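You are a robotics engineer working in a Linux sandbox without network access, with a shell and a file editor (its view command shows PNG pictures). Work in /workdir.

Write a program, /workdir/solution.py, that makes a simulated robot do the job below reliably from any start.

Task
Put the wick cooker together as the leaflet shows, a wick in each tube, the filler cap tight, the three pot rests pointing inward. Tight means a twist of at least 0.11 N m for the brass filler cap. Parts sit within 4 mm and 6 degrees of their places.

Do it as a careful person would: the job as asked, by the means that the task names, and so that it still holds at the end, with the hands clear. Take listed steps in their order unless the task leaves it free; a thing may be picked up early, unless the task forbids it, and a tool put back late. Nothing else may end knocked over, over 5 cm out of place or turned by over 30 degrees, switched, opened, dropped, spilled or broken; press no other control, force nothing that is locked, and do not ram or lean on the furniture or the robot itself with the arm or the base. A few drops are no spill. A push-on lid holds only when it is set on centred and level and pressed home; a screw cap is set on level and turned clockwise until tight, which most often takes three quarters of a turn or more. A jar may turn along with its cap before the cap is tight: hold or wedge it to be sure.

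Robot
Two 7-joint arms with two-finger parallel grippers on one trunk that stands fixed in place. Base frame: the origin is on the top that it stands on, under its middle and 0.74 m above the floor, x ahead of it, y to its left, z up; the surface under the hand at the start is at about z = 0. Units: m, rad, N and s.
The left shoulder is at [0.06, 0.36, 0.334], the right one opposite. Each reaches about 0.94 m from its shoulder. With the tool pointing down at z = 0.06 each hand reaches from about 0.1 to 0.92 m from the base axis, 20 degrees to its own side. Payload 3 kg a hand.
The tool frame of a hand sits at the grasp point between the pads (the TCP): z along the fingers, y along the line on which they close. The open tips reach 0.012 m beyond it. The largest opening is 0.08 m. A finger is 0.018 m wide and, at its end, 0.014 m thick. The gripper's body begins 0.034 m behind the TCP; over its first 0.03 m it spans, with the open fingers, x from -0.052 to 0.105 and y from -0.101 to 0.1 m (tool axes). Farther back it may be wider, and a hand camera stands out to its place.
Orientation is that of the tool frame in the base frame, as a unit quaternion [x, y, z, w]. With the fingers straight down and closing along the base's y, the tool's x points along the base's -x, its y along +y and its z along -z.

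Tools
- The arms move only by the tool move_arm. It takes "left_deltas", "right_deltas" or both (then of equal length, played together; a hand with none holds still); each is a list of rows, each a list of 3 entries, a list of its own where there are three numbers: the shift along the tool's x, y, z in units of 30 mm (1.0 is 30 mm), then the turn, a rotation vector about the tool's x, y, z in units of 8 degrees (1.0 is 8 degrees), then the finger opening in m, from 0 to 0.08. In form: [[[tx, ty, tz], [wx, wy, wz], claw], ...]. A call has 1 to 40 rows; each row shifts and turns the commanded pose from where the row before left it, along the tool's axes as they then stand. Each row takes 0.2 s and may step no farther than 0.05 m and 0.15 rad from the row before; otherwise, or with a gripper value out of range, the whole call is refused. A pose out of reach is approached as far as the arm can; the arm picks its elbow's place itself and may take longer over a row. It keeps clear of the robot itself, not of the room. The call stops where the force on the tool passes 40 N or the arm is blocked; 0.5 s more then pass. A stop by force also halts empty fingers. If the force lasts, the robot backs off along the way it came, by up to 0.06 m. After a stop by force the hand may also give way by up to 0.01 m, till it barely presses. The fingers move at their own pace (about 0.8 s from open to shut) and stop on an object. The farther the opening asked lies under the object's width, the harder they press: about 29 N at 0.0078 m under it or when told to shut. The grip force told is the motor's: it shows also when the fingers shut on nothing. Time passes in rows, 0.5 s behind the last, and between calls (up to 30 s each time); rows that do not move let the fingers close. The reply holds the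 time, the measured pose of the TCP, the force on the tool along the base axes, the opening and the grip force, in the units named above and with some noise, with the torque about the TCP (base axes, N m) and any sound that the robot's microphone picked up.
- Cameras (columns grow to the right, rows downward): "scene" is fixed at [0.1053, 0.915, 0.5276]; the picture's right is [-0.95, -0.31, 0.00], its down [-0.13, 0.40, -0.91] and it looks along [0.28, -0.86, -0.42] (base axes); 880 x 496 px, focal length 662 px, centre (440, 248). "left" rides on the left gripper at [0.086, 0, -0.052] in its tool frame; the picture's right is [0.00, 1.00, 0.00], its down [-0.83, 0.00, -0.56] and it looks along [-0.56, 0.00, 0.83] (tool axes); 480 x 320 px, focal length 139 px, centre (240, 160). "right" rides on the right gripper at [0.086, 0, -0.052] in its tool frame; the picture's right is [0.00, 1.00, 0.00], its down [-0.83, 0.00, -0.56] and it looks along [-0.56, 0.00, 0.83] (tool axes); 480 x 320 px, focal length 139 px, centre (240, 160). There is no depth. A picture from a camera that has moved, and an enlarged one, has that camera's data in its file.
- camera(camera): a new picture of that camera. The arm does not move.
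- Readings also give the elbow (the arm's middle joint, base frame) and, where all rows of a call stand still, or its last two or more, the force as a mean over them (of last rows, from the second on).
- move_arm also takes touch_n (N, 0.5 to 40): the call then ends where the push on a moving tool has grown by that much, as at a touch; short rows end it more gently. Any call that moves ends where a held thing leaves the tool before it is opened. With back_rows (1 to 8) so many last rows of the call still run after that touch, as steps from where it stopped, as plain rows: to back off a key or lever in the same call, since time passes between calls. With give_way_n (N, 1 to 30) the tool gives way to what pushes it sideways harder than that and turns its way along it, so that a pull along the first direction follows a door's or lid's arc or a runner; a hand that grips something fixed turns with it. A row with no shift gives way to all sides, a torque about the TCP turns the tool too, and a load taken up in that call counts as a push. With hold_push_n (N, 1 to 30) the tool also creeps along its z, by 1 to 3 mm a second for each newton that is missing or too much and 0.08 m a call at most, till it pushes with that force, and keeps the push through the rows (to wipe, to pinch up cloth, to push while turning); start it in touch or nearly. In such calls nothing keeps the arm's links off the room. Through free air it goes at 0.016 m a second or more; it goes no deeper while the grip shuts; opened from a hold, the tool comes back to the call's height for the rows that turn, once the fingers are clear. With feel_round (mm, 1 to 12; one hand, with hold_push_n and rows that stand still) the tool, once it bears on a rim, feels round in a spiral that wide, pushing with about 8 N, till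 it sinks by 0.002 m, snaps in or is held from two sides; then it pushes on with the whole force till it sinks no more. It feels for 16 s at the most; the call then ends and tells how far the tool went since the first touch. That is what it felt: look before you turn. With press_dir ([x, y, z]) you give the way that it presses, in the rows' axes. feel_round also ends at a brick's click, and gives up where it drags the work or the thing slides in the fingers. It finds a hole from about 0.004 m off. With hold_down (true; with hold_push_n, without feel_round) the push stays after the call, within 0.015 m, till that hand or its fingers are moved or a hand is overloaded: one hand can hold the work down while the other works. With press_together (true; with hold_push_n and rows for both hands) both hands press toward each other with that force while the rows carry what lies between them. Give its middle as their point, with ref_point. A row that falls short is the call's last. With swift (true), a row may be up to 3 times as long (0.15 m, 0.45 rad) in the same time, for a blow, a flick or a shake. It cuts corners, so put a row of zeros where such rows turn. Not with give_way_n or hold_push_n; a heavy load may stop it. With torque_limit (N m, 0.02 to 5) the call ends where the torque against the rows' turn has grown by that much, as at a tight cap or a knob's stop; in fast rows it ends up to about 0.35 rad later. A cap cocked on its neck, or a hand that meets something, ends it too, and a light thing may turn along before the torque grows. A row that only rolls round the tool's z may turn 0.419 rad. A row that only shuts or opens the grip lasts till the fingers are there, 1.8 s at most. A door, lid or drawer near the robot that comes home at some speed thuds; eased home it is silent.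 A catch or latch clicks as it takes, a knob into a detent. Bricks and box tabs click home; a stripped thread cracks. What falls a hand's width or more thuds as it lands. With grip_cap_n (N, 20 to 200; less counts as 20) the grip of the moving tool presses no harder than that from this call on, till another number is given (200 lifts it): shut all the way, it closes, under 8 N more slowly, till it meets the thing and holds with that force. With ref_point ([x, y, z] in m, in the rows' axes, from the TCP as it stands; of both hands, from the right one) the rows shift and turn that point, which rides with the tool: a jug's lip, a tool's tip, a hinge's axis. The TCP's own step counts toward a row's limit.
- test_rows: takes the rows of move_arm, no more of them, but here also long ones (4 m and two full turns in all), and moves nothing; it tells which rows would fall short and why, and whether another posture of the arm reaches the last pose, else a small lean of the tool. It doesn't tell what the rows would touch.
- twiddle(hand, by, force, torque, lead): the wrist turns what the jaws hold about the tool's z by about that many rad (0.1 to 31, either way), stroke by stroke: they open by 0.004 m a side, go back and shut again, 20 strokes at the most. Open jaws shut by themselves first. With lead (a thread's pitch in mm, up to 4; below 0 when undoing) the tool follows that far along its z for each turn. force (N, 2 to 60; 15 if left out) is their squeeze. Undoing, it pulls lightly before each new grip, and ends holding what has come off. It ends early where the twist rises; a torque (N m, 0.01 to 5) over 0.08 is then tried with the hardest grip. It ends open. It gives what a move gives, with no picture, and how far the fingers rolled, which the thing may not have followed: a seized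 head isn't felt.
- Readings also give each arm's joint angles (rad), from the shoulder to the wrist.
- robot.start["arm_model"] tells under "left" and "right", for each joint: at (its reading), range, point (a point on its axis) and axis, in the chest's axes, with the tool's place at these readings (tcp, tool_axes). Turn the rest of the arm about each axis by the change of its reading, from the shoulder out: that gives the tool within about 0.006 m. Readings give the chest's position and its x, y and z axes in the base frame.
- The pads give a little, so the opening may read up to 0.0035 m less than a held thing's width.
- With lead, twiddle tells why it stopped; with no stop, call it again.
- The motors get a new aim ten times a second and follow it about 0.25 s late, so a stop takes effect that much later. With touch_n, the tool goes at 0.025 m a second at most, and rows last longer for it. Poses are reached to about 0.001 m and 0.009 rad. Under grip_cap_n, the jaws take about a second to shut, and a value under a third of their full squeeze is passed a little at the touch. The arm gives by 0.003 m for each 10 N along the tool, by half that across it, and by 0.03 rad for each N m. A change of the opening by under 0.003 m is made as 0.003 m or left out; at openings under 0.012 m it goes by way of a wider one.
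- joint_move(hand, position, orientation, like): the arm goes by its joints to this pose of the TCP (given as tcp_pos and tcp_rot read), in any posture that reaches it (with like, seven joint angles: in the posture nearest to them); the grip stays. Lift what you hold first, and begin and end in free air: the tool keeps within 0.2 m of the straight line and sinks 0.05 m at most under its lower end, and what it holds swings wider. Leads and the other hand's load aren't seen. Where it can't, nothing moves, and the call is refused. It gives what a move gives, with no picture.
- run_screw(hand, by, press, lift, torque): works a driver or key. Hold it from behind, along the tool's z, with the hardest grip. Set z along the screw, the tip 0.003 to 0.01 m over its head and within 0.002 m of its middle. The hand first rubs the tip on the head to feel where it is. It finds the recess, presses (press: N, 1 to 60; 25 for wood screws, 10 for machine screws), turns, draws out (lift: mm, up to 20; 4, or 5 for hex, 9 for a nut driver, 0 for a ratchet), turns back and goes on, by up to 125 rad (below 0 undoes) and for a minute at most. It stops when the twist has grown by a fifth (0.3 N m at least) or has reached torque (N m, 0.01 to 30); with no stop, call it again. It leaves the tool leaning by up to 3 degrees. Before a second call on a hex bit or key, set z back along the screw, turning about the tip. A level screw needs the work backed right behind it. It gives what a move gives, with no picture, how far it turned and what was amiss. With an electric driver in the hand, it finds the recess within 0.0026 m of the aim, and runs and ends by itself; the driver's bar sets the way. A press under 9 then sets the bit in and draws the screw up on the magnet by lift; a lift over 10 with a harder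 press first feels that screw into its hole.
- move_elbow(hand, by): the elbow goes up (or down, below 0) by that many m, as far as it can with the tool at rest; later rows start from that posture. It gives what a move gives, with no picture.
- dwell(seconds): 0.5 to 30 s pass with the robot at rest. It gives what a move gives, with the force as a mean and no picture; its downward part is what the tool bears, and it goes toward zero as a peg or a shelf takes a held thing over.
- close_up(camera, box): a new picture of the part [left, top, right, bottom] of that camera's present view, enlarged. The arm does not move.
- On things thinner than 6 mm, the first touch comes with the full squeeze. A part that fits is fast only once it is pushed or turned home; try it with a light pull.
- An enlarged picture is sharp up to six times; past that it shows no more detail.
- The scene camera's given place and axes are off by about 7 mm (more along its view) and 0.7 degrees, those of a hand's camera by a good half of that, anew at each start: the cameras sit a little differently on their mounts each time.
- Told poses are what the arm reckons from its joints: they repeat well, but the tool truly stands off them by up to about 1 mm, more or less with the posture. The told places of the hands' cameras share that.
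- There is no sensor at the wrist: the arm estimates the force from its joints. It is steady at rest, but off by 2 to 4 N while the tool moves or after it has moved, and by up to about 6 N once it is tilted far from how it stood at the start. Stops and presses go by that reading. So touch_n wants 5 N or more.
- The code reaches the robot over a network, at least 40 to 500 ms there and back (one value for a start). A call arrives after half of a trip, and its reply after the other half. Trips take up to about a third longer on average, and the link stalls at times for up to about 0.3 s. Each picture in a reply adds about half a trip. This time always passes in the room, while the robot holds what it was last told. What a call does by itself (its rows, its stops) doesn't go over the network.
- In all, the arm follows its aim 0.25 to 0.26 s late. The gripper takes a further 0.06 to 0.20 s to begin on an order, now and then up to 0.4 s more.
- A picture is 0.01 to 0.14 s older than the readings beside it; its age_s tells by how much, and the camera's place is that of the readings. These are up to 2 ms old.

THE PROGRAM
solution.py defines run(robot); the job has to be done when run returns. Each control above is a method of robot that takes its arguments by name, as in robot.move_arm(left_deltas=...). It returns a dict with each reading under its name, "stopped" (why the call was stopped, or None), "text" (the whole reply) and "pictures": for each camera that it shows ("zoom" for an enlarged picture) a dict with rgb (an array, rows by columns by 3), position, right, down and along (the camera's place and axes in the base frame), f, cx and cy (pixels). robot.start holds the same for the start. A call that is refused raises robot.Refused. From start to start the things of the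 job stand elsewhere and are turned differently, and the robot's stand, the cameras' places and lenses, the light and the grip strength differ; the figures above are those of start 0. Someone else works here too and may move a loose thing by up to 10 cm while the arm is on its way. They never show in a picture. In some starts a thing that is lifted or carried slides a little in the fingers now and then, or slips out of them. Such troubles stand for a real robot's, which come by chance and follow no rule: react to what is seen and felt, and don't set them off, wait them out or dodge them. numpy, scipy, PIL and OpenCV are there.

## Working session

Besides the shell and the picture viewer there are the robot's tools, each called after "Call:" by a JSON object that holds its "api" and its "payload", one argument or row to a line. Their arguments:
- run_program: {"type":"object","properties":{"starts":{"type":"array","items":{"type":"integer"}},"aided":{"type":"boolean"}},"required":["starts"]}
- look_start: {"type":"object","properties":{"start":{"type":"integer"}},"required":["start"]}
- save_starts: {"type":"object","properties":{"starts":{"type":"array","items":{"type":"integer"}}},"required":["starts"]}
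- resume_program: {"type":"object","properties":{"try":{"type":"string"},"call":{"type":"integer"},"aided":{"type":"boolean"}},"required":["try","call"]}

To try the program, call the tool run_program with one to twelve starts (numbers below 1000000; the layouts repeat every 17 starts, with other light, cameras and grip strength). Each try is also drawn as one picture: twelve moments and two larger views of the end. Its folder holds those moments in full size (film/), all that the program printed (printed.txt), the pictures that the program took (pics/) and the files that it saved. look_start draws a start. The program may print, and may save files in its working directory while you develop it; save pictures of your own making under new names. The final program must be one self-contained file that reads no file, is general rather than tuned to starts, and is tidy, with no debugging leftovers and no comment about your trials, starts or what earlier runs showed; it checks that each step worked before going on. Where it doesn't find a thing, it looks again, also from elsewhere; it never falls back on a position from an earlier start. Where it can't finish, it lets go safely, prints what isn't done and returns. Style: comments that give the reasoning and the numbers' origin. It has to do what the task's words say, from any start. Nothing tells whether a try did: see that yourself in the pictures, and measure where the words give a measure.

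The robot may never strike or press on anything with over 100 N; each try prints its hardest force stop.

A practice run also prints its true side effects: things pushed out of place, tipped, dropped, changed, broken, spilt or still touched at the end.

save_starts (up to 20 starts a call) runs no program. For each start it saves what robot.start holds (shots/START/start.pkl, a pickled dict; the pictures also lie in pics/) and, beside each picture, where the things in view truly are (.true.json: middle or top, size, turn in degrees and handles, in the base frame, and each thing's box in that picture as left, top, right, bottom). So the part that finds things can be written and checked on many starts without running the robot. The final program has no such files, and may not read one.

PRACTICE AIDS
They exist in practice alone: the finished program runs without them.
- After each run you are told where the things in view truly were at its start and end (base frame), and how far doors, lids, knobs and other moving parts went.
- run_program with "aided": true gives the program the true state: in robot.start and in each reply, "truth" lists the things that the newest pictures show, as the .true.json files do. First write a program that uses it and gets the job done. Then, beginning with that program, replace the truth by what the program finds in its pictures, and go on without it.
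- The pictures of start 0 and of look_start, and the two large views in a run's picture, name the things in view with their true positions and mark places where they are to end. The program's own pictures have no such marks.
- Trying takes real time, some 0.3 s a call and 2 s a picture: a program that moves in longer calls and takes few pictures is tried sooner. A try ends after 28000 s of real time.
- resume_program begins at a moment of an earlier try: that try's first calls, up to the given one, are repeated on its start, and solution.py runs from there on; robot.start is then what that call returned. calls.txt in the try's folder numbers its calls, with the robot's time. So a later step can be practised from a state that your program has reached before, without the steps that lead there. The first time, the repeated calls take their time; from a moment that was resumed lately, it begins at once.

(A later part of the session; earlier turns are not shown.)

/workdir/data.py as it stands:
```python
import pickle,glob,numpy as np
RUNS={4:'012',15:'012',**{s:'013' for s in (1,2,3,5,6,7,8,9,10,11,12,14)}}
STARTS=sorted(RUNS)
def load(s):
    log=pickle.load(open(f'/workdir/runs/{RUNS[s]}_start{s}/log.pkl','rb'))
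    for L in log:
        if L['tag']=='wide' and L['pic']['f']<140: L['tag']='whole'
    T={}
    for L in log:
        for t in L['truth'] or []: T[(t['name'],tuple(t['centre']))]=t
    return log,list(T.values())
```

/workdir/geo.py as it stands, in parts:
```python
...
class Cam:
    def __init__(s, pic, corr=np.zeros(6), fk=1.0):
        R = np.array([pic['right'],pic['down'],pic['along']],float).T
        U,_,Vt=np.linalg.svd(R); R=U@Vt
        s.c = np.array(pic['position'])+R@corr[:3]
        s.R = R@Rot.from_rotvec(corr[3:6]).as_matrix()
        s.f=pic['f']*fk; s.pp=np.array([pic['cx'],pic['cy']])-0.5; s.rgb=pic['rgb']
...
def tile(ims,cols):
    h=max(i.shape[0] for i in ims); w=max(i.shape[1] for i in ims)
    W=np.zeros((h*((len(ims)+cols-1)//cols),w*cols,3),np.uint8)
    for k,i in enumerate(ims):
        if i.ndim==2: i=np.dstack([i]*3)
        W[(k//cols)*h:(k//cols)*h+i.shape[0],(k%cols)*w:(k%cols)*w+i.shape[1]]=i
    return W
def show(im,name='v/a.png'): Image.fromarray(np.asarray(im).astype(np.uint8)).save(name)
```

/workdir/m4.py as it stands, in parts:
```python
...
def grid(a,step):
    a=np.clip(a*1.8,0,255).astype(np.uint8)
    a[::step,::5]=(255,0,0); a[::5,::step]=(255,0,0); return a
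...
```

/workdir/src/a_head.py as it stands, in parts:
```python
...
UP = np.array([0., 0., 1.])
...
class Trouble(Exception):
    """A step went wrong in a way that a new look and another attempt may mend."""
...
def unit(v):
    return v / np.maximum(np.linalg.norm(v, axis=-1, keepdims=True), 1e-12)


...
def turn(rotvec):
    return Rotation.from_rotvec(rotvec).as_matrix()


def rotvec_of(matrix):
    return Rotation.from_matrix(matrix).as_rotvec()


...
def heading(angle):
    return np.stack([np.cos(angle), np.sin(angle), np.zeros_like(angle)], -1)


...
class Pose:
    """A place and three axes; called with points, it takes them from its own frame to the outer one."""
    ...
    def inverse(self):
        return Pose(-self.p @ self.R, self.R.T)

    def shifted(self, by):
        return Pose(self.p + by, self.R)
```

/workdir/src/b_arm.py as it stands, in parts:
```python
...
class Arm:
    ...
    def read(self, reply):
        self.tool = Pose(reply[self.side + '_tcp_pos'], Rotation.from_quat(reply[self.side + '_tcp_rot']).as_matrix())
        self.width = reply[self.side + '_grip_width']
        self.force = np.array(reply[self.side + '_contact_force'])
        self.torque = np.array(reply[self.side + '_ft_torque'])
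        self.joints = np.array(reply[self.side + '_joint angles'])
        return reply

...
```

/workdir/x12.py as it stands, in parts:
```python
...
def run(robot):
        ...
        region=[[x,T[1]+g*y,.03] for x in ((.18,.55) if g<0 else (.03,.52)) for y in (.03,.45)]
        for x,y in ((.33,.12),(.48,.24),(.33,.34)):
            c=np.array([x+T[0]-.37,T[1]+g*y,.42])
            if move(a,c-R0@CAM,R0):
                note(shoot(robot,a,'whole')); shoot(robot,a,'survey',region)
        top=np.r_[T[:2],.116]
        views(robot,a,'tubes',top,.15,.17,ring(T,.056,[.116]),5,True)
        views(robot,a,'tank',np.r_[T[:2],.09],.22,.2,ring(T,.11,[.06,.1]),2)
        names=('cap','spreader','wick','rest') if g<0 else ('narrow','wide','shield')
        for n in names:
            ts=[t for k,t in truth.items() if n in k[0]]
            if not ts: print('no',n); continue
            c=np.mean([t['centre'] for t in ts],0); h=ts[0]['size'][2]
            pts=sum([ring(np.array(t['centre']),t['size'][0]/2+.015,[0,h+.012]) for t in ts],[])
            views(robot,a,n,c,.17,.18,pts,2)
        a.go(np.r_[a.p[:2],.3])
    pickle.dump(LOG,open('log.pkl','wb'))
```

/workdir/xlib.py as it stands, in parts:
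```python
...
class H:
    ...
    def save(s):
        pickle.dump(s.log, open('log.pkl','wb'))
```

```bash
cd /workdir; cat > src/c_parts.py <<'E'
# ----------------------------------------------------------------------------------------------
# The kit. Sizes are in metres, measured in close-up pictures. A part's frame has its origin in
# the middle of its foot and z along its axis; a rest's x points along its arm, the tank's x at
# its filler neck.
# ----------------------------------------------------------------------------------------------
class Shape:
    """A part as the edges that a camera sees of it, and as points that a hand has to keep off."""

    def __init__(self, height, radius):
        self.height, self.radius = height, radius
        self.creases = np.zeros((0, 13))  # point, direction, the two faces' normals, always visible
        self.barrels = []
        self.skin = np.zeros((0, 3))

    def crease(self, points, along, first_face, second_face, marked):
        """Add edge points. A marked edge shows against the part itself, any other only in outline."""
        columns = np.broadcast_arrays(points, along, first_face, second_face)
        self.creases = np.vstack([self.creases, np.c_[np.hstack(columns), np.full(len(points), marked)]])

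    def ring(self, radius, z, face=UP, marked=True, at=(0., 0., 0.)):
        out = heading(np.linspace(0, 2 * np.pi, int(16 + 900 * radius), endpoint=False))
        self.crease(at + radius * out + z * UP, np.cross(UP, out), face, out, marked)
        return self

    def line(self, first, last, first_face=UP, second_face=UP, marked=True, pitch=.003):
        count = int(np.linalg.norm(last - first) / pitch) + 2
        shares = np.linspace(0, 1, count + 2)[1:-1, None]
        self.crease(first + shares * (last - first), unit(last - first), first_face, second_face, marked)

    def loop(self, pose, half_x, half_y, pitch=.003):
        corners = pose(np.array([[1, 1, 0], [-1, 1, 0], [-1, -1, 0], [1, -1, 0]]) * [half_x, half_y, 0])
        for first, last in zip(corners, np.roll(corners, 1, 0)):
            self.line(first, last, pitch=pitch)

    def drum(self, radius, low, high, marked=False):
        """A cylinder, with `marked` for its top edge."""
        self.barrels.append((radius, low, high))
        return self.ring(radius, high, UP, marked).ring(radius, low, -UP, False).bulk(radius, low, high)

    def bulk(self, radius, low, high, at=(0., 0., 0.)):
        """Points on a cylinder's wall, close enough together that no finger passes between them."""
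        around = radius * heading(np.linspace(0, 2 * np.pi, int(6 + 1200 * radius), endpoint=False))
        levels = np.linspace(high, low, int((high - low) / .012) + 1)
        self.skin = np.vstack([self.skin] + [at + around + z * UP for z in levels])
        return self

    def edges(self, eye):
        """Points on the edges that show from `eye`, and the edges' directions."""
        point, along, first, second = np.split(self.creases[:, :12], 4, axis=1)
        facing = np.array([np.sum(face * (eye - point), 1) > 0 for face in (first, second)])
        shown = np.where(self.creases[:, 12] > 0, facing.any(0), facing[0] != facing[1])
        points, directions = [point[shown]], [along[shown]]
        for radius, low, high in self.barrels:
            if np.hypot(*eye[:2]) > 1.2 * radius:
                levels = np.linspace(low, high, int((high - low) / .003) + 3)[1:-1, None] * UP
                for side in (1, -1):
                    grazing = np.arctan2(eye[1], eye[0]) + side * np.arccos(radius / np.hypot(*eye[:2]))
                    points.append(radius * heading(grazing) + levels)
                    directions.append(np.tile(UP, (len(levels), 1)))
        return np.vstack(points), np.vstack(directions)


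def sleeve_shape(inner, outer, height):
    return Shape(height, outer).drum(outer, 0, height, marked=True).ring(inner, height)


def rest_shape():
    """A flat iron angle, 5 mm thick: a leg 12 mm wide and a tapering arm."""
    shape = Shape(.128, .04)
    corners = np.array([[-6, 0, 0], [6, 0, 0], [6, 0, 110], [40, 0, 116], [40, 0, 128], [-6, 0, 128]]) / 1000
    for first, last in zip(corners, np.roll(corners, -1, 0)):
        for face in np.array([[0., 1., 0.], [0., -1., 0.]]):
            out = unit(np.cross([0, 1, 0], first - last))
            shape.line(first + .0025 * face, last + .0025 * face, face, -out, marked=False)
    shape.skin = np.vstack([shape.creases[::2, :3], corners])
    return shape


BOARD_TOP, BOARD_HALF = .008, np.array([.15, .36])
TANK_TOP, PLATE_TOP, TUBE_TOP, SOCKET_TOP, NECK_TOP = .055, .065, .108, .085, .0695
NECK = np.array([.087, 0., 0.])
TUBES = .038 * heading(np.radians([30, 90, 150, 210, 270, 330]))
SOCKETS = [Pose(.085 * heading(angle), turn(UP * (angle + np.pi))) for angle in np.radians([60, 180, 300])]


def tank_shape():
    shape = Shape(TUBE_TOP, .106).ring(.007, NECK_TOP, at=NECK).bulk(.01, NECK_TOP, NECK_TOP, NECK)
    for tube in TUBES:
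        shape.ring(.00525, TUBE_TOP, at=tube).ring(.0075, TUBE_TOP, at=tube).bulk(.0075, PLATE_TOP, TUBE_TOP, tube)
    for socket in SOCKETS:
        shape.loop(socket.shifted(SOCKET_TOP * UP), .0073, .0038)
        shape.loop(socket.shifted(SOCKET_TOP * UP), .0095, .006)
        shape.bulk(.01, TANK_TOP, SOCKET_TOP, socket.p)
    shape.ring(.0625, .0625, marked=False).ring(.0625, TANK_TOP, -UP, marked=False)
    shape.ring(.102, TANK_TOP, marked=False)
    for radius in np.arange(.102, 0, -.016):
        shape.bulk(radius, *2 * [TANK_TOP if radius > .0625 else PLATE_TOP + .009 * (radius < .025)])
    return shape.bulk(.106, 0, .048)


def board_shape():
    shape = Shape(BOARD_TOP, .39)
    shape.loop(Pose(BOARD_TOP * UP), *BOARD_HALF, pitch=.012)
    return shape


SHAPES = {
    'board': board_shape(),
    'tank': tank_shape(),
    'cap': Shape(.016, .0134).drum(.0134, 0, .016, marked=True).bulk(.006, .016, .016),
    'wick': Shape(.066, .0046).drum(.0046, .0016, .0644).bulk(.003, .066, .066),
    'narrow': sleeve_shape(.0264, .029, .085),
    'wide': sleeve_shape(.0468, .0494, .085),
    'shield': sleeve_shape(.0636, .0663, .092),
    'spreader': Shape(.026, .03).drum(.03, .008, .0115).drum(.007, .013, .026, marked=True).bulk(.018, .0115, .0115),
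    'rest': rest_shape(),
}
E
cat > src/d_see.py <<'E'
# ----------------------------------------------------------------------------------------------
# Seeing
# ----------------------------------------------------------------------------------------------
def ramp(value, zero, one):
    return np.clip((value - zero) / (one - zero), 0, 1)


class View:
    """A picture of a hand's camera, with what is needed to look up points of the room in it."""

    def __init__(self, picture, arm):
        self.arm, self.tool, self.opening = arm, arm.tool, arm.width
        axes = np.array([picture['right'], picture['down'], picture['along']]).T
        self.told = Pose(picture['position'], Rotation.from_matrix(axes).as_matrix())
        self.f, self.centre = picture['f'], np.array([picture['cx'], picture['cy']]) - .5
        # In logarithms a colour cast or a shadow is a mere offset; the 6 keeps the grain of black in bounds.
        self.logs = cv2.GaussianBlur(np.log(picture['rgb'].astype(np.float32) + 6), (0, 0), .6)

    def camera(self, mount=None):
        mount = self.arm.mount if mount is None else mount
        return self.told @ Pose(mount[:3], turn(mount[3:]))

    def pixels(self, points, mount=None):
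        local = self.camera(mount).inverse()(points)
        return self.centre + self.f * local[..., :2] / np.maximum(local[..., 2:], .005)

    def sample(self, points):
        at = self.pixels(points).astype(np.float32)
        return cv2.remap(self.logs, at, None, cv2.INTER_LINEAR, borderMode=cv2.BORDER_REPLICATE)

    def shows(self, points):
        """Which points lie in the picture and not behind the fingers or the palm."""
        at = self.pixels(points)
        shown = np.all((at > 2) & (at < np.array(self.logs.shape[1::-1]) - 3), -1)
        eye = self.tool.inverse()(self.camera().p)
        ray = self.tool.inverse()(points) - eye
        for x in (.01, 0., -.01):  # the fingers' front, middle and back
            share = (x - eye[0]) / np.minimum(ray[..., 0], -1e-6)
            side, z = np.abs(eye[1] + share * ray[..., 1]) - self.opening / 2, eye[2] + share * ray[..., 2]
            above_pad = np.maximum(-.007 - z, 0)
            finger = (z < .0135) & (side > .2 * above_pad - .001) & (side < .016 + .6 * above_pad)
            shown &= ~((share < 1.1) & (finger | (z < -.031)))
        return shown

    def edge_offsets(self, points, along, reach):
        """Search across each model edge: the way searched, how far along it an edge lies, and its contrast."""
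        ray = points - self.camera().p
        across = unit(np.cross(along, ray))
        pixel = np.median(ray @ self.camera().R[:, 2]) / self.f
        reach = max(reach, 2.5 * pixel)
        step = max(pixel / 2, reach / 16)
        offsets = step * np.arange(-int(reach / step) - 3, int(reach / step) + 4)
        strip = points[:, None] + offsets[:, None] * across[:, None]
        profile = np.mean([self.sample(strip + k * min(2 * pixel, .0007) * along[:, None]) for k in (-1, 0, 1)], 0)
        contrast = np.linalg.norm(profile[:, 4:] + profile[:, 3:-1] - profile[:, 1:-3] - profile[:, :-4], axis=2) / 2
        before, here, after, offsets = contrast[:, :-2], contrast[:, 1:-1], contrast[:, 2:], offsets[3:-3]
        merit = (here >= np.maximum(before, after)) * np.sqrt(here) * np.exp(-1.5 * (offsets / reach)**2)
        best = np.arange(len(points)), merit.argmax(1)
        before, here, after = before[best], here[best], after[best]
        vertex = np.clip(.5 * (after - before) / np.maximum(2 * here - before - after, 1e-6), -.5, .5)
        return across, offsets[best[1]] + step * vertex, here * (merit[best] > 0), pixel


def fit(kind, pose, views, slack, reach=.004, frame=None, wanted=None):
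    """Draw a part's outline onto the edges in the views; returns the pose and the share of it borne out.

    `slack` is how far the pose may be off: three shifts and three turns, in `frame` (the base's axes
    at the part's middle if left out). `wanted` picks the edges to use, in the part's own frame.
    """
    shape, first = SHAPES[kind], pose
    frame = frame or Pose(pose(shape.height / 2 * UP))
    change, slack = np.zeros(6), np.maximum(slack, 1e-7)
    support = 0.
    for scale in np.repeat(np.geomspace(reach, .0007, 4), 3):
        normal, pull = np.diag(slack**-2.), -change * slack**-2.
        borne = []
        for view in views:
            points, along = shape.edges(pose.inverse()(view.camera().p))
            used = view.shows(pose(points)) & (wanted(points) if wanted else True)
            if used.sum() < 5:
                continue
            points = pose(points[used])
            across, offset, contrast, pixel = view.edge_offsets(points, along[used] @ pose.R.T, scale)
            spread = max(scale / 3, pixel * .7)
            # Grain gives contrasts up to .03; neighbouring points err alike, hence the 2 in the weight.
            found = ramp(contrast, .03, .1)
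            weight = found / (1 + (offset / spread)**2)**2 / (2 * spread)**2
            J = np.c_[across @ frame.R, np.cross(points - frame(change[:3]), across) @ frame.R]
            normal, pull = normal + J.T @ (J * weight[:, None]), pull + J.T @ (weight * offset)
            borne.append(found * (np.abs(offset) < max(.0005, pixel)))
        change += np.linalg.solve(normal, pull)
        pose = frame @ Pose(change[:3], turn(change[3:])) @ frame.inverse() @ first
        support = np.concatenate(borne).mean() if borne else 0.
    return pose, support


def tint(view, logs):
    """Red and blue against green, and lightness against the board, with the camera's cast taken out."""
    red, green, blue = np.moveaxis(logs - view.arm.cast, -1, 0)
    return red - green, blue - green, green


# What the things measure as (red, blue, light): board (-.3, .33, 0), bench (0, -.11, .5), enamel
# (-.5, -.2, any), brass (.22, -.9, any), cotton (0, 0, .5), iron (0, 0, -.9).
BOARD_LOGS = np.array([-.3, 0., .33])
COLOURS = {
    'blue': lambda red, blue, light: ramp(blue - red, .35, .5),
    'green': lambda red, blue, light: ramp(-red, .08, .18) * ramp(blue, .08, -.02),
    'brass': lambda red, blue, light: ramp(-blue - red, .3, .5) * ramp(red, -.08, .05),
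    'cotton': lambda red, blue, light: ramp(light, -.1, .15) * ramp(np.abs(red), .22, .12) * ramp(blue, -.1, -.05),
    'iron': lambda red, blue, light: ramp(light, -.3, -.55) * ramp(np.abs(red) + np.abs(blue), .45, .25),
}


def colour_cast(view):
    """The camera's cast and brightness, from the board, which is by far the largest blue thing."""
    blueness = view.logs[..., 2] - view.logs[..., 0]
    blue = (blueness > .4) & (view.logs[..., 2] - view.logs[..., 1] > .12)
    if blue.mean() < .01:
        raise Trouble('the blue board is not in sight')
    return np.median(view.logs[blue], 0) - BOARD_LOGS


class Chart:
    """The views redrawn as seen from straight above, level by level, where they agree on what is there."""
    PITCH = .002

    def __init__(self, views, middle, half):
        self.views = views
        xs, ys = (np.arange(m - h, m + h, self.PITCH) for m, h in zip(middle, np.broadcast_to(half, 2)))
        self.grid = np.stack(np.meshgrid(xs, ys, [0.], indexing='ij'), -1)[:, :, 0]
        self.levels = {}

    def level(self, z):
        z = round(z, 3)
        if z not in self.levels:
            points = self.grid + z * UP
            self.levels[z] = [(view, view.sample(points), view.shows(points)) for view in self.views]
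        return self.levels[z]

    def mean(self, z, measure):
        total = sum(measure(view, logs) * shown for view, logs, shown in self.level(z))
        return total / np.maximum(sum(shown for _, _, shown in self.level(z)), min(1.5, len(self.views)))

    def colour(self, name, z):
        return self.mean(z, lambda view, logs: COLOURS[name](*tint(view, logs))).astype(np.float32)

    def grain(self, z):
        """Edges as complex numbers of twice their normal's angle, so that their sign drops out."""
        def measure(view, logs):
            slope = cv2.Sobel(logs, -1, 0, 1) + 1j * cv2.Sobel(logs, -1, 1, 0)
            square = (slope**2).sum(2)
            return square / (np.abs(square) + .6)
        return self.mean(z, measure)

    def gather(self, image, offsets, weights=1.):
        """The mean of the image over these offsets from every place."""
        cells = np.round(np.asarray(offsets)[:, :2] / self.PITCH).astype(int)
        size = np.abs(cells).max()
        kernel = np.zeros((2 * size + 1, 2 * size + 1), np.float32)
        np.add.at(kernel, tuple((cells + size).T), weights / len(cells))
        return cv2.filter2D(image.astype(np.float32), -1, kernel, borderType=cv2.BORDER_CONSTANT)

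    def peaks(self, score, least, apart, count):
        """The cells of the best scores, at least `apart` from each other."""
        score = score.copy()
        for _ in range(count):
            cell = np.unravel_index(score.argmax(), score.shape)
            if score[cell] < least:
                return
            yield cell
            score[np.linalg.norm(self.grid - self.grid[cell], axis=2) < apart] = -1
E
cat > dev.py <<'E'
import pickle,sys,time
from data import *
from geo import tile,show
for f in ('a_head','b_arm','c_parts','d_see'): exec(open(f'/workdir/src/{f}.py').read())
import os
if os.path.exists('/workdir/src/e_find.py'): exec(open('/workdir/src/e_find.py').read())
class Stub:
    def __init__(s,side): s.side=side; s.mount=np.zeros(6); s.cast=None
def views_of(s):
    log,T=load(s); arms={k:Stub(k) for k in ('left','right')}; out=[]
    for L in log:
        a=arms[L['side']]; a.tool=Pose(L['p'],L['R']); a.width=L['w']
        v=View(L['pic'],a); v.tag=L['tag']; v.rgb=L['pic']['rgb']; out.append(v)
        if a.cast is None: a.cast=colour_cast(v)
    if os.path.exists(f'/workdir/v/mount{s}.npy'):
        m=np.load(f'/workdir/v/mount{s}.npy'); arms['left'].mount,arms['right'].mount=m
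    return arms,out,T
def overlay(v,items,scale=1.5,wanted=None):
    im=cv2.resize(v.rgb,None,fx=scale,fy=scale,interpolation=cv2.INTER_CUBIC).copy()
    for kind,pose in items:
        P,_=SHAPES[kind].edges(pose.inverse()(v.camera().p))
        P=pose(P); ok=v.shows(P)
        for (u,w),o in zip((v.pixels(P)+.5)*scale-.5,ok):
            if 0<=u<im.shape[1] and 0<=w<im.shape[0]: cv2.circle(im,(int(round(u*16)),int(round(w*16))),14,(255,0,255) if o else (255,0,0),-1,cv2.LINE_AA,4)
    return im[::-1,::-1]
def tilt(pose): return np.degrees(np.arccos(np.clip(pose.R[2,2],-1,1)))
def yaw(pose): return np.degrees(np.arctan2(pose.R[1,0],pose.R[0,0]))
np.set_printoptions(suppress=True,linewidth=160,precision=4)
E
cat > src/e_find.py <<'E'
def circle(radius, count=48):
    return radius * heading(np.linspace(0, 2 * np.pi, count, endpoint=False))


def guess_tank(chart):
    """The tank by its green top with no green in the middle, and its turn by the brass neck and tubes."""
    green = chart.colour('green', BOARD_TOP + TANK_TOP)
    score = chart.gather(green, circle(.093)) - .5 * chart.gather(green, circle(.112)) - .5 * chart.gather(green, circle(.04))
    for cell in chart.peaks(score, .3, .1, 1):
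        middle = chart.grid[cell] + BOARD_TOP * UP
        angles = np.radians(np.arange(0, 360, 2))
        brass = np.zeros(len(angles))
        for view in chart.views:
            points = middle + NECK[0] * heading(angles)[:, None] + circle(.008, 12) + NECK_TOP * UP
            brass += (COLOURS['brass'](*tint(view, view.sample(points))) * view.shows(points)).mean(1)
        return Pose(middle, turn(UP * angles[brass.argmax()]))
    return None


def tube_pixels(view, tank):
    """Where the six tubes' mouths lie in a picture whose camera may stand a centimetre off."""
    chart = Chart([view], tank.p, .07)
    rings = np.vstack([tube + circle(.0064, 12) for tube in TUBES]) @ tank.R.T
    brass = chart.mean(BOARD_TOP + TUBE_TOP, lambda view, logs: COLOURS['brass'](*tint(view, logs)) * ramp(tint(view, logs)[2], -1, 0))
    score = chart.gather(brass, rings) - chart.gather(brass, TUBES @ tank.R.T)
    score[np.linalg.norm(chart.grid - tank.p * [1, 1, 0], axis=2) > .018] = -1
    for cell in chart.peaks(score, .1, 1, 1):
        seen, support = fit('tank', Pose(chart.grid[cell] + tank.p[2] * UP, tank.R), [view], [.005, .005, .01, .03, .03, .05],
                            .003, wanted=lambda points: points[:, 2] == TUBE_TOP)
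        if support > .5:
            return view.pixels(seen(TUBES + TUBE_TOP * UP)), support
    return None


def solve_mount(views, tank):
    """The camera's shift and turn on its mount, and the tank's pose, that make all views agree."""
    sightings = [(view, tube_pixels(view, tank)) for view in views]
    print([None if s is None else round(s[1],2) for v,s in sightings],end=' ')
    sightings = [(view, pixels[0]) for view, pixels in sightings if pixels is not None]

    def placed(x):
        return Pose(tank.p + x[6:9], tank.R @ turn(UP * x[9]))

    def misses(x):
        mouths = placed(x)(TUBES + TUBE_TOP * UP)
        off = [(view.pixels(mouths, x[:6]) - pixels) * .15 / view.f / .0002 for view, pixels in sightings]
        return np.r_[np.ravel(off), x[:3] / .01, x[3:6] / .02, x[8] / .002]

    result = least_squares(misses, np.zeros(10), x_scale=.001)
    return result.x[:6], placed(result.x), .0002 * result.fun[:-7].std()
E
cat > t1.py <<'E'
from dev import *
for s in STARTS:
    arms,V,T=views_of(s); M=[]
    tt=[t for t in T if 'tank' in t['name']][0]
    for side in ('left','right'):
        a=arms[side]; a.mount=np.zeros(6)
        t0=time.time()
        vs=[v for v in V if v.arm is a and v.tag=='whole'][:1]
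        g=guess_tank(Chart(vs,[.33,-.05],[.3,.6]))
        print(s,side,'guess err',((g.p-tt['centre'])[:2]*1000).round(0),'%.0f'%((yaw(g)-tt['yaw']+90+180)%360-180),end=' ')
        m,P,rms=solve_mount([v for v in V if v.arm is a and v.tag=='tubes'],g)
        print('mount',(m[:3]*1000).round(1),np.degrees(m[3:]).round(2),'tank',((P.p-[*tt['centre'][:2],.008])*1000).round(1),'%.1f'%((yaw(P)-tt['yaw']+90+180)%360-180),'rms %.2f'%(rms*1000),'%.1fs'%(time.time()-t0))
        M.append(m)
    np.save(f'v/mount{s}.npy',M)
E
python3 t1.py
```

```text
1 left guess err [-1. -4.] -93 [None, None, None, None, None] mount [0. 0. 0.] [0. 0. 0.] tank [-1. -4.  0.] -93.0 rms nan 0.2s
1 right guess err [  3. -20.] 129 [None, None, None, None, None] mount [0. 0. 0.] [0. 0. 0.] tank [  3. -20.   0.] 129.0 rms nan 0.2s
2 left guess err [6. 2.] 2 [np.float32(0.95), np.float32(0.62), np.float32(0.58), np.float32(0.64), np.float32(0.72)] mount [-0.7  1.5  0. ] [ 0.76  1.55 -3.13] tank [ 1.1 -1.   0.1] 3.9 rms 0.37 0.2s
2 right guess err [  0. -14.] -94 [None, None, None, None, None] mount [0. 0. 0.] [0. 0. 0.] tank [  0. -14.   0.] -94.0 rms nan 0.2s
3 left guess err [0. 8.] 88 [None, None, None, None, None] mount [0. 0. 0.] [0. 0. 0.] tank [0. 8. 0.] 88.0 rms nan 0.2s
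3 right guess err [8. 4.] -86 [np.float32(0.51), None, None, None, None] mount [ 0.   0.2 -0.3] [ 0.26 -0.31 -0.21] tank [15.6 12.4 -0. ] -86.7 rms 0.01 0.2s
4 left guess err [ 0. 12.] 4 [np.float32(0.54), np.float32(0.51), np.float32(0.56), np.float32(0.52), None] mount [-6.8  4.7 -1.2] [ 0.5   0.44 -3.42] tank [ 0.5 -0.6  2.2] 5.8 rms 0.58 0.2s
4 right guess err [-4. -6.] -96 [None, None, None, None, None] mount [0. 0. 0.] [0. 0. 0.] tank [-4. -6.  0.] -96.0 rms nan 0.2s
5 left guess err [ 1. 15.] -2 [np.float32(0.72), np.float32(0.63), np.float32(0.61), np.float32(0.66), np.float32(0.82)] mount [ 0.8 -1.1 -3. ] [-0.18 -0.91  3.38] tank [ 0.2  2.2 -2. ] -4.0 rms 0.32 0.2s
5 right guess err [-5. -5.] -154 [None, None, None, None, None] mount [0. 0. 0.] [0. 0. 0.] tank [-5. -5.  0.] -154.0 rms nan 0.2s
6 left guess err [ 2. 10.] -2 [np.float32(0.73), np.float32(0.72), np.float32(0.94), np.float32(0.88), np.float32(0.96)] mount [-1.4  1.3  1.9] [ 0.14 -0.35  0.7 ] tank [-0.4  0.2 -0.2] -0.8 rms 0.27 0.2s
6 right guess err [4. 0.] -84 [None, None, None, None, np.float32(0.51)] mount [ 0.  0. -0.] [-0.77  0.1   0.06] tank [-12.8  -6.5  -0. ] -82.6 rms 0.02 0.2s
7 left guess err [-10.  14.] -6 [None, np.float32(0.53), None, None, None] mount [ 0.  -0.3 -1.5] [ 0.12  0.06 -0.01] tank [-5.2  0.1 -0.1] -4.8 rms 0.00 0.2s
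7 right guess err [-12.  -4.] 48 [None, None, None, None, None] mount [0. 0. 0.] [0. 0. 0.] tank [-12.  -4.   0.] 48.0 rms nan 0.2s
8 left guess err [ 0. -4.] 2 [np.float32(0.7), np.float32(0.67), np.float32(0.7), np.float32(0.67), np.float32(0.62)] mount [ 0.   1.4 -0.9] [ 0.61  0.08 -1.07] tank [ 1.5 -0.8  2.6] 2.4 rms 0.84 0.2s
8 right guess err [2. 6.] -84 [None, None, None, None, None] mount [0. 0. 0.] [0. 0. 0.] tank [2. 6. 0.] -84.0 rms nan 0.2s
9 left guess err [-1. 16.] 4 [np.float32(0.59), np.float32(0.57), np.float32(0.56), np.float32(0.58), np.float32(0.57)] mount [ 2.5  1.5 -1.6] [ 0.48 -0.1  -3.22] tank [0.9 0.7 0.6] 5.7 rms 0.85 0.2s
9 right guess err [-9. -2.] 156 [np.float32(0.51), None, None, None, None] mount [ 0.  -0.3  0.5] [-0.02  0.15  0.1 ] tank [-15.4   8.3   0. ] 155.7 rms 0.00 0.2s
10 left guess err [ 0. 10.] 4 [np.float32(0.65), np.float32(0.58), np.float32(0.67), np.float32(0.54), np.float32(0.63)] mount [-1.2 -0.7 -0. ] [-0.16  0.6  -2.13] tank [-2.   1.4 -1.4] 4.9 rms 0.47 0.2s
10 right guess err [ -2. -20.] -88 [None, None, None, None, None] mount [0. 0. 0.] [0. 0. 0.] tank [ -2. -20.   0.] -88.0 rms nan 0.2s
11 left guess err [ 2. 10.] -20 [None, None, None, None, None] mount [0. 0. 0.] [0. 0. 0.] tank [ 2. 10.  0.] -20.0 rms nan 0.2s
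11 right guess err [ -4. -10.] 160 [None, None, None, None, None] mount [0. 0. 0.] [0. 0. 0.] tank [ -4. -10.   0.] 160.0 rms nan 0.2s
12 left guess err [1. 9.] -23 [None, np.float32(0.53), None, None, None] mount [ 0. -0.  0.] [0.04 0.67 0.03] tank [16.2 18.9  0. ] -22.8 rms 0.03 0.2s
12 right guess err [-5. -1.] 171 [None, None, None, None, None] mount [0. 0. 0.] [0. 0. 0.] tank [-5. -1.  0.] 171.0 rms nan 0.2s
14 left guess err [-1. -4.] -3 [np.float32(0.66), np.float32(0.67), np.float32(0.66), np.float32(0.6), np.float32(0.59)] mount [ 2.7 -1.1  0.6] [ 0.06 -0.86  2.63] tank [ 0.6 -0.6 -0.4] -4.6 rms 0.62 0.2s
14 right guess err [-3. -6.] -11 [None, None, np.float32(0.52), None, None] mount [ 0.   0.5 -0.8] [-0.62  0.   -0.  ] tank [-6.4  0.1 -0. ] -11.2 rms 0.01 0.2s
15 left guess err [-2. 24.] 62 [np.float32(0.67), np.float32(0.63), np.float32(0.57), np.float32(0.55), None] mount [-5.1  5.2 -1.8] [ 0.54  0.43 -1.91] tank [ 2.2  2.6 -1.3] 63.2 rms 0.36 0.2s
15 right guess err [0. 8.] 4 [np.float32(0.59), None, np.float32(0.56), np.float32(0.52), np.float32(0.54)] mount [-1.5 -4.2 -1.2] [-0.33  0.12  0.04] tank [0.1 0.5 2.3] 2.7 rms 0.93 0.2s
numpy/_core/_methods.py:222: RuntimeWarning: Degrees of freedom <= 0 for slice
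  ret = _var(a, axis=axis, dtype=dtype, out=out, ddof=ddof,
numpy/_core/_methods.py:180: RuntimeWarning: invalid value encountered in divide
  arrmean = um.true_divide(arrmean, div, out=arrmean,
numpy/_core/_methods.py:214: RuntimeWarning: invalid value encountered in scalar divide
  ret = ret.dtype.type(ret / rcount)
```

```bash
cd /workdir; python3 - <<'E'
s=open('src/d_see.py').read()
s=s.replace('''    PITCH = .002

    def __init__(self, views, middle, half):
        self.views = views
        xs, ys = (np.arange(m - h, m + h, self.PITCH)''','''
    def __init__(self, views, middle, half, pitch=.002):
        self.views, self.pitch = views, pitch
        xs, ys = (np.arange(m - h, m + h, pitch)''').replace('self.PITCH','self.pitch')
open('src/d_see.py','w').write(s)
E
cat > src/e_find.py <<'E'
def circle(radius, count=48):
    return radius * heading(np.linspace(0, 2 * np.pi, count, endpoint=False))


def guess_tank(chart):
    """The middle of the tank's foot, by its green top with no green in the middle."""
    green = chart.colour('green', BOARD_TOP + TANK_TOP)
    score = chart.gather(green, circle(.093)) - chart.gather(green, np.r_[circle(.112), circle(.04)])
    return next((chart.grid[cell] + BOARD_TOP * UP for cell in chart.peaks(score, .3, 1, 1)), None)


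def sight_tubes(view, middle):
    """The tank's pose as it seems from its six empty tubes, to a camera that may stand a centimetre off."""
    def glint(view, logs):
        return COLOURS['brass'](*tint(view, logs)) * ramp(tint(view, logs)[2], -1, 0)

    chart = Chart([view], middle, .09, .001)
    brass = chart.mean(middle[2] + TUBE_TOP, glint)
    mouths = chart.gather(brass, circle(.0064)) - chart.gather(brass, circle(.003))
    angles = np.radians(np.arange(0, 60, 1.5))
    scores = np.array([chart.gather(mouths, TUBES @ turn(UP * angle).T) for angle in angles])
    for cell in chart.peaks(scores.max(0), .1, 1, 1):
        seen = Pose(chart.grid[cell] + middle[2] * UP, turn(UP * angles[scores.argmax(0)[cell]]))
        seen, support = fit('tank', seen, [view], [.005, .005, .01, .03, .03, .05], .002,
                            wanted=lambda points: points[:, 2] == TUBE_TOP)
        print('%.2f'%support,end=' ')
        if support > .6:
            return seen
    return None


def solve_mount(views, middle):
    """The camera's shift and turn on its mount that make all views agree on the tubes, and the tank's pose."""
    seen = [(view, sight_tubes(view, middle)) for view in views]
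    seen = [(view, pose) for view, pose in seen if pose is not None]
    if len(seen) < 4:
        raise Trouble('the tubes could not be made out')
    first = Pose(middle, turn(UP * rotvec_of(seen[0][1].R)[2]))
    sightings = []
    for view, pose in seen:
        sixths = round(rotvec_of(pose.R.T @ first.R)[2] / (np.pi / 3))  # the tubes look alike every sixth of a turn
        sightings.append((view, view.pixels(pose(np.roll(TUBES, -sixths, 0) + TUBE_TOP * UP))))

    def placed(x):
        return Pose(first.p + x[6:9], first.R @ turn(UP * x[9]))

    def misses(x):
        mouths = placed(x)(TUBES + TUBE_TOP * UP)
        off = [(view.pixels(mouths, x[:6]) - pixels) * .15 / view.f / .0002 for view, pixels in sightings]
        return np.r_[np.ravel(off), x[:3] / .01, x[3:6] / .02, x[8] / .002]

    result = least_squares(misses, np.zeros(10), x_scale=.001)
    return result.x[:6], placed(result.x), .0002 * result.fun[:-7].std()


def turn_tank(tank, views):
    """Of the six turns that fit the tubes, the one that has the neck and the sockets where they show."""
    def outer(points):
        return (np.hypot(*points[:, :2].T) > .07) & (points[:, 2] > TANK_TOP)

    turned = [tank @ Pose(R=turn(UP * np.pi / 3 * sixths)) for sixths in range(6)]
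    supports = [fit('tank', pose, views, np.zeros(6), .001, wanted=outer)[1] for pose in turned]
    print(np.round(sorted(supports)[::-1],2),end=' ')
    return turned[np.argmax(supports)]
E
cat > t1.py <<'E'
from dev import *
for s in STARTS:
    arms,V,T=views_of(s); M=[]
    tt=[t for t in T if 'tank' in t['name']][0]
    for side in ('left','right'):
        a=arms[side]; a.mount=np.zeros(6)
        t0=time.time()
        vs=[v for v in V if v.arm is a and v.tag=='whole'][:1]
        g=guess_tank(Chart(vs,[.33,-.05],[.3,.6]))
        print(s,side[0],end=' ')
        m,P,rms=solve_mount([v for v in V if v.arm is a and v.tag=='tubes'],g)
        a.mount=m
        P=turn_tank(P,[v for v in V if v.arm is a and v.tag=='tank'])
        print('mount',(m[:3]*1000).round(1),np.degrees(m[3:]).round(2),'tank',((P.p-[*tt['centre'][:2],.008])*1000).round(1),'%.1f'%((yaw(P)-tt['yaw']+90+180)%360-180),'rms %.2f'%(rms*1000),'%.1fs'%(time.time()-t0))
        M.append(m)
    np.save(f'v/mount{s}.npy',M)
E
python3 t1.py
```

```text
1 l 0.78 0.80 0.83 0.72 0.85 [0.63 0.56 0.55 0.11 0.1  0.09] mount [ 2.3 -0.6  2.3] [-0.04  0.2  -0.26] tank [-1.5 -1.3  0.1] -0.3 rms 0.16 0.7s
1 r 0.90 0.94 0.83 0.94 0.84 [0.77 0.66 0.65 0.15 0.1  0.09] mount [ 3.4  3.2 -5. ] [ 0.31  0.09 -0.13] tank [-0.3 -0.5  0.4] -0.2 rms 0.10 0.7s
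2 l 0.96 0.93 0.94 0.82 0.97 [0.71 0.59 0.58 0.15 0.13 0.12] mount [2.3 0.1 1.7] [ 0.53  0.13 -1.19] tank [ 0.9 -1.3 -0.6] 0.9 rms 0.12 0.7s
2 r 0.90 0.92 0.85 0.93 0.78 [0.58 0.51 0.51 0.18 0.15 0.15] mount [ 3.3  1.7 -0.1] [ 0.44  0.32 -0.64] tank [ 0.8 -0.2  0. ] 0.5 rms 0.10 0.7s
3 l 0.87 0.90 0.92 0.77 0.96 [0.61 0.54 0.53 0.11 0.09 0.08] mount [-3.4  4.2 -1.3] [-0.06  0.21 -0.27] tank [ 0.9 -0.6 -0.1] 0.3 rms 0.10 0.7s
3 r 0.69 0.95 0.70 0.96 0.69 [0.49 0.42 0.41 0.17 0.16 0.15] mount [ 0.2 -4.5  0.5] [-1.19 -0.5   0.6 ] tank [1.1 1.  0.7] -0.5 rms 0.55 0.7s
4 l 0.90 0.87 0.93 0.79 0.93 [0.67 0.57 0.56 0.14 0.14 0.14] mount [-7.6  3.   1.9] [ 0.18  0.04 -0.57] tank [ 0.9 -1.1  0.2] 0.4 rms 0.08 0.7s
4 r 0.73 0.83 0.73 0.83 0.73 [0.47 0.43 0.42 0.19 0.19 0.17] mount [-4.   2.  -2.2] [-0.02 -0.05 -0.61] tank [0.7 0.  0.3] 0.2 rms 0.16 0.7s
5 l 0.98 0.94 0.94 0.88 0.57 [0.75 0.65 0.64 0.19 0.17 0.16] mount [-0.3  1.4 -5.3] [0.36 0.05 0.27] tank [ 0.3  2.  -0.7] 0.3 rms 0.07 0.7s
5 r 0.75 0.79 0.73 0.81 0.71 [0.58 0.5  0.5  0.16 0.15 0.15] mount [ 1.6  2.  -3.9] [ 0.22 -0.27  0.07] tank [0.  0.4 0.6] -0.0 rms 0.15 0.7s
6 l 0.98 0.94 0.98 0.89 0.98 [0.73 0.59 0.59 0.15 0.12 0.12] mount [-2.1  0.9  2.7] [ 0.21 -0.01  0.23] tank [-0.5  0.7 -0.3] -0.0 rms 0.08 0.7s
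6 r 0.63 0.94 0.62 0.94 0.59 [0.5  0.44 0.42 0.13 0.12 0.12] mount [ 1.7 -5.7  0.3] [-1.41  0.24 -0.54] tank [-0.6  0.   1.2] 0.8 rms 0.33 0.7s
7 l 0.62 0.89 0.79 0.76 0.92 [0.47 0.38 0.38 0.13 0.13 0.12] mount [ 1.7  5.3 -1.3] [ 0.5  -0.44 -0.91] tank [-1.  -0.7 -0.3] -0.1 rms 0.39 0.7s
7 r 0.98 0.94 0.94 0.98 0.93 [0.78 0.65 0.64 0.16 0.15 0.15] mount [ 2.7  6.6 -0.8] [ 0.07 -0.23 -0.79] tank [-0.2  0.4  0.3] -0.1 rms 0.06 0.7s
8 l 0.65 0.71 0.60 0.75 0.61 [0.44 0.39 0.37 0.17 0.17 0.16] mount [-1.1 -4.  -0.8] [-0.89  0.04  1.18] tank [ 1.3 -0.2  0.2] -1.2 rms 0.33 0.7s
8 r 0.71 0.62 0.67 0.64 0.68 [0.5  0.43 0.43 0.2  0.19 0.18] mount [-1.8  4.9  0.3] [ 0.76 -0.2   2.39] tank [1.  0.8 2.2] -2.4 rms 0.30 0.7s
9 l 0.93 0.90 0.94 0.85 0.96 [0.79 0.7  0.68 0.17 0.17 0.16] mount [ 0.6  1.9 -0.5] [ 0.58 -0.35 -0.24] tank [-0.   0.7 -0.3] -0.5 rms 0.12 0.7s
9 r 0.59 0.48 0.55 0.54 0.51 Traceback (most recent call last):
  File "/workdir/t1.py", line 11, in <module>
    m,P,rms=solve_mount([v for v in V if v.arm is a and v.tag=='tubes'],g)
            ~~~~~~~~~~~^^^^^^^^^^^^^^^^^^^^^^^^^^^^^^^^^^^^^^^^^^^^^^^^^^^
  File "<string>", line 37, in solve_mount
dev.Trouble: the tubes could not be made out
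```

```bash
cd /workdir; ls; wc -l src/*.py
```

```text
ba1.py
corr0L.npy
corr0R.npy
data.py
dev.py
geo.py
lg.py
m1.py
m2.py
m3.py
m4.py
mont.py
old_arm.py
pics
runs
shots
solution.py
src
start0
t1.py
truth_all.txt
v
x10.py
x12.py
x14.py
x15.py
xhead.py
xlib.py
   65 src/a_head.py
  115 src/b_arm.py
  117 src/c_parts.py
  171 src/d_see.py
   64 src/e_find.py
  532 total
```

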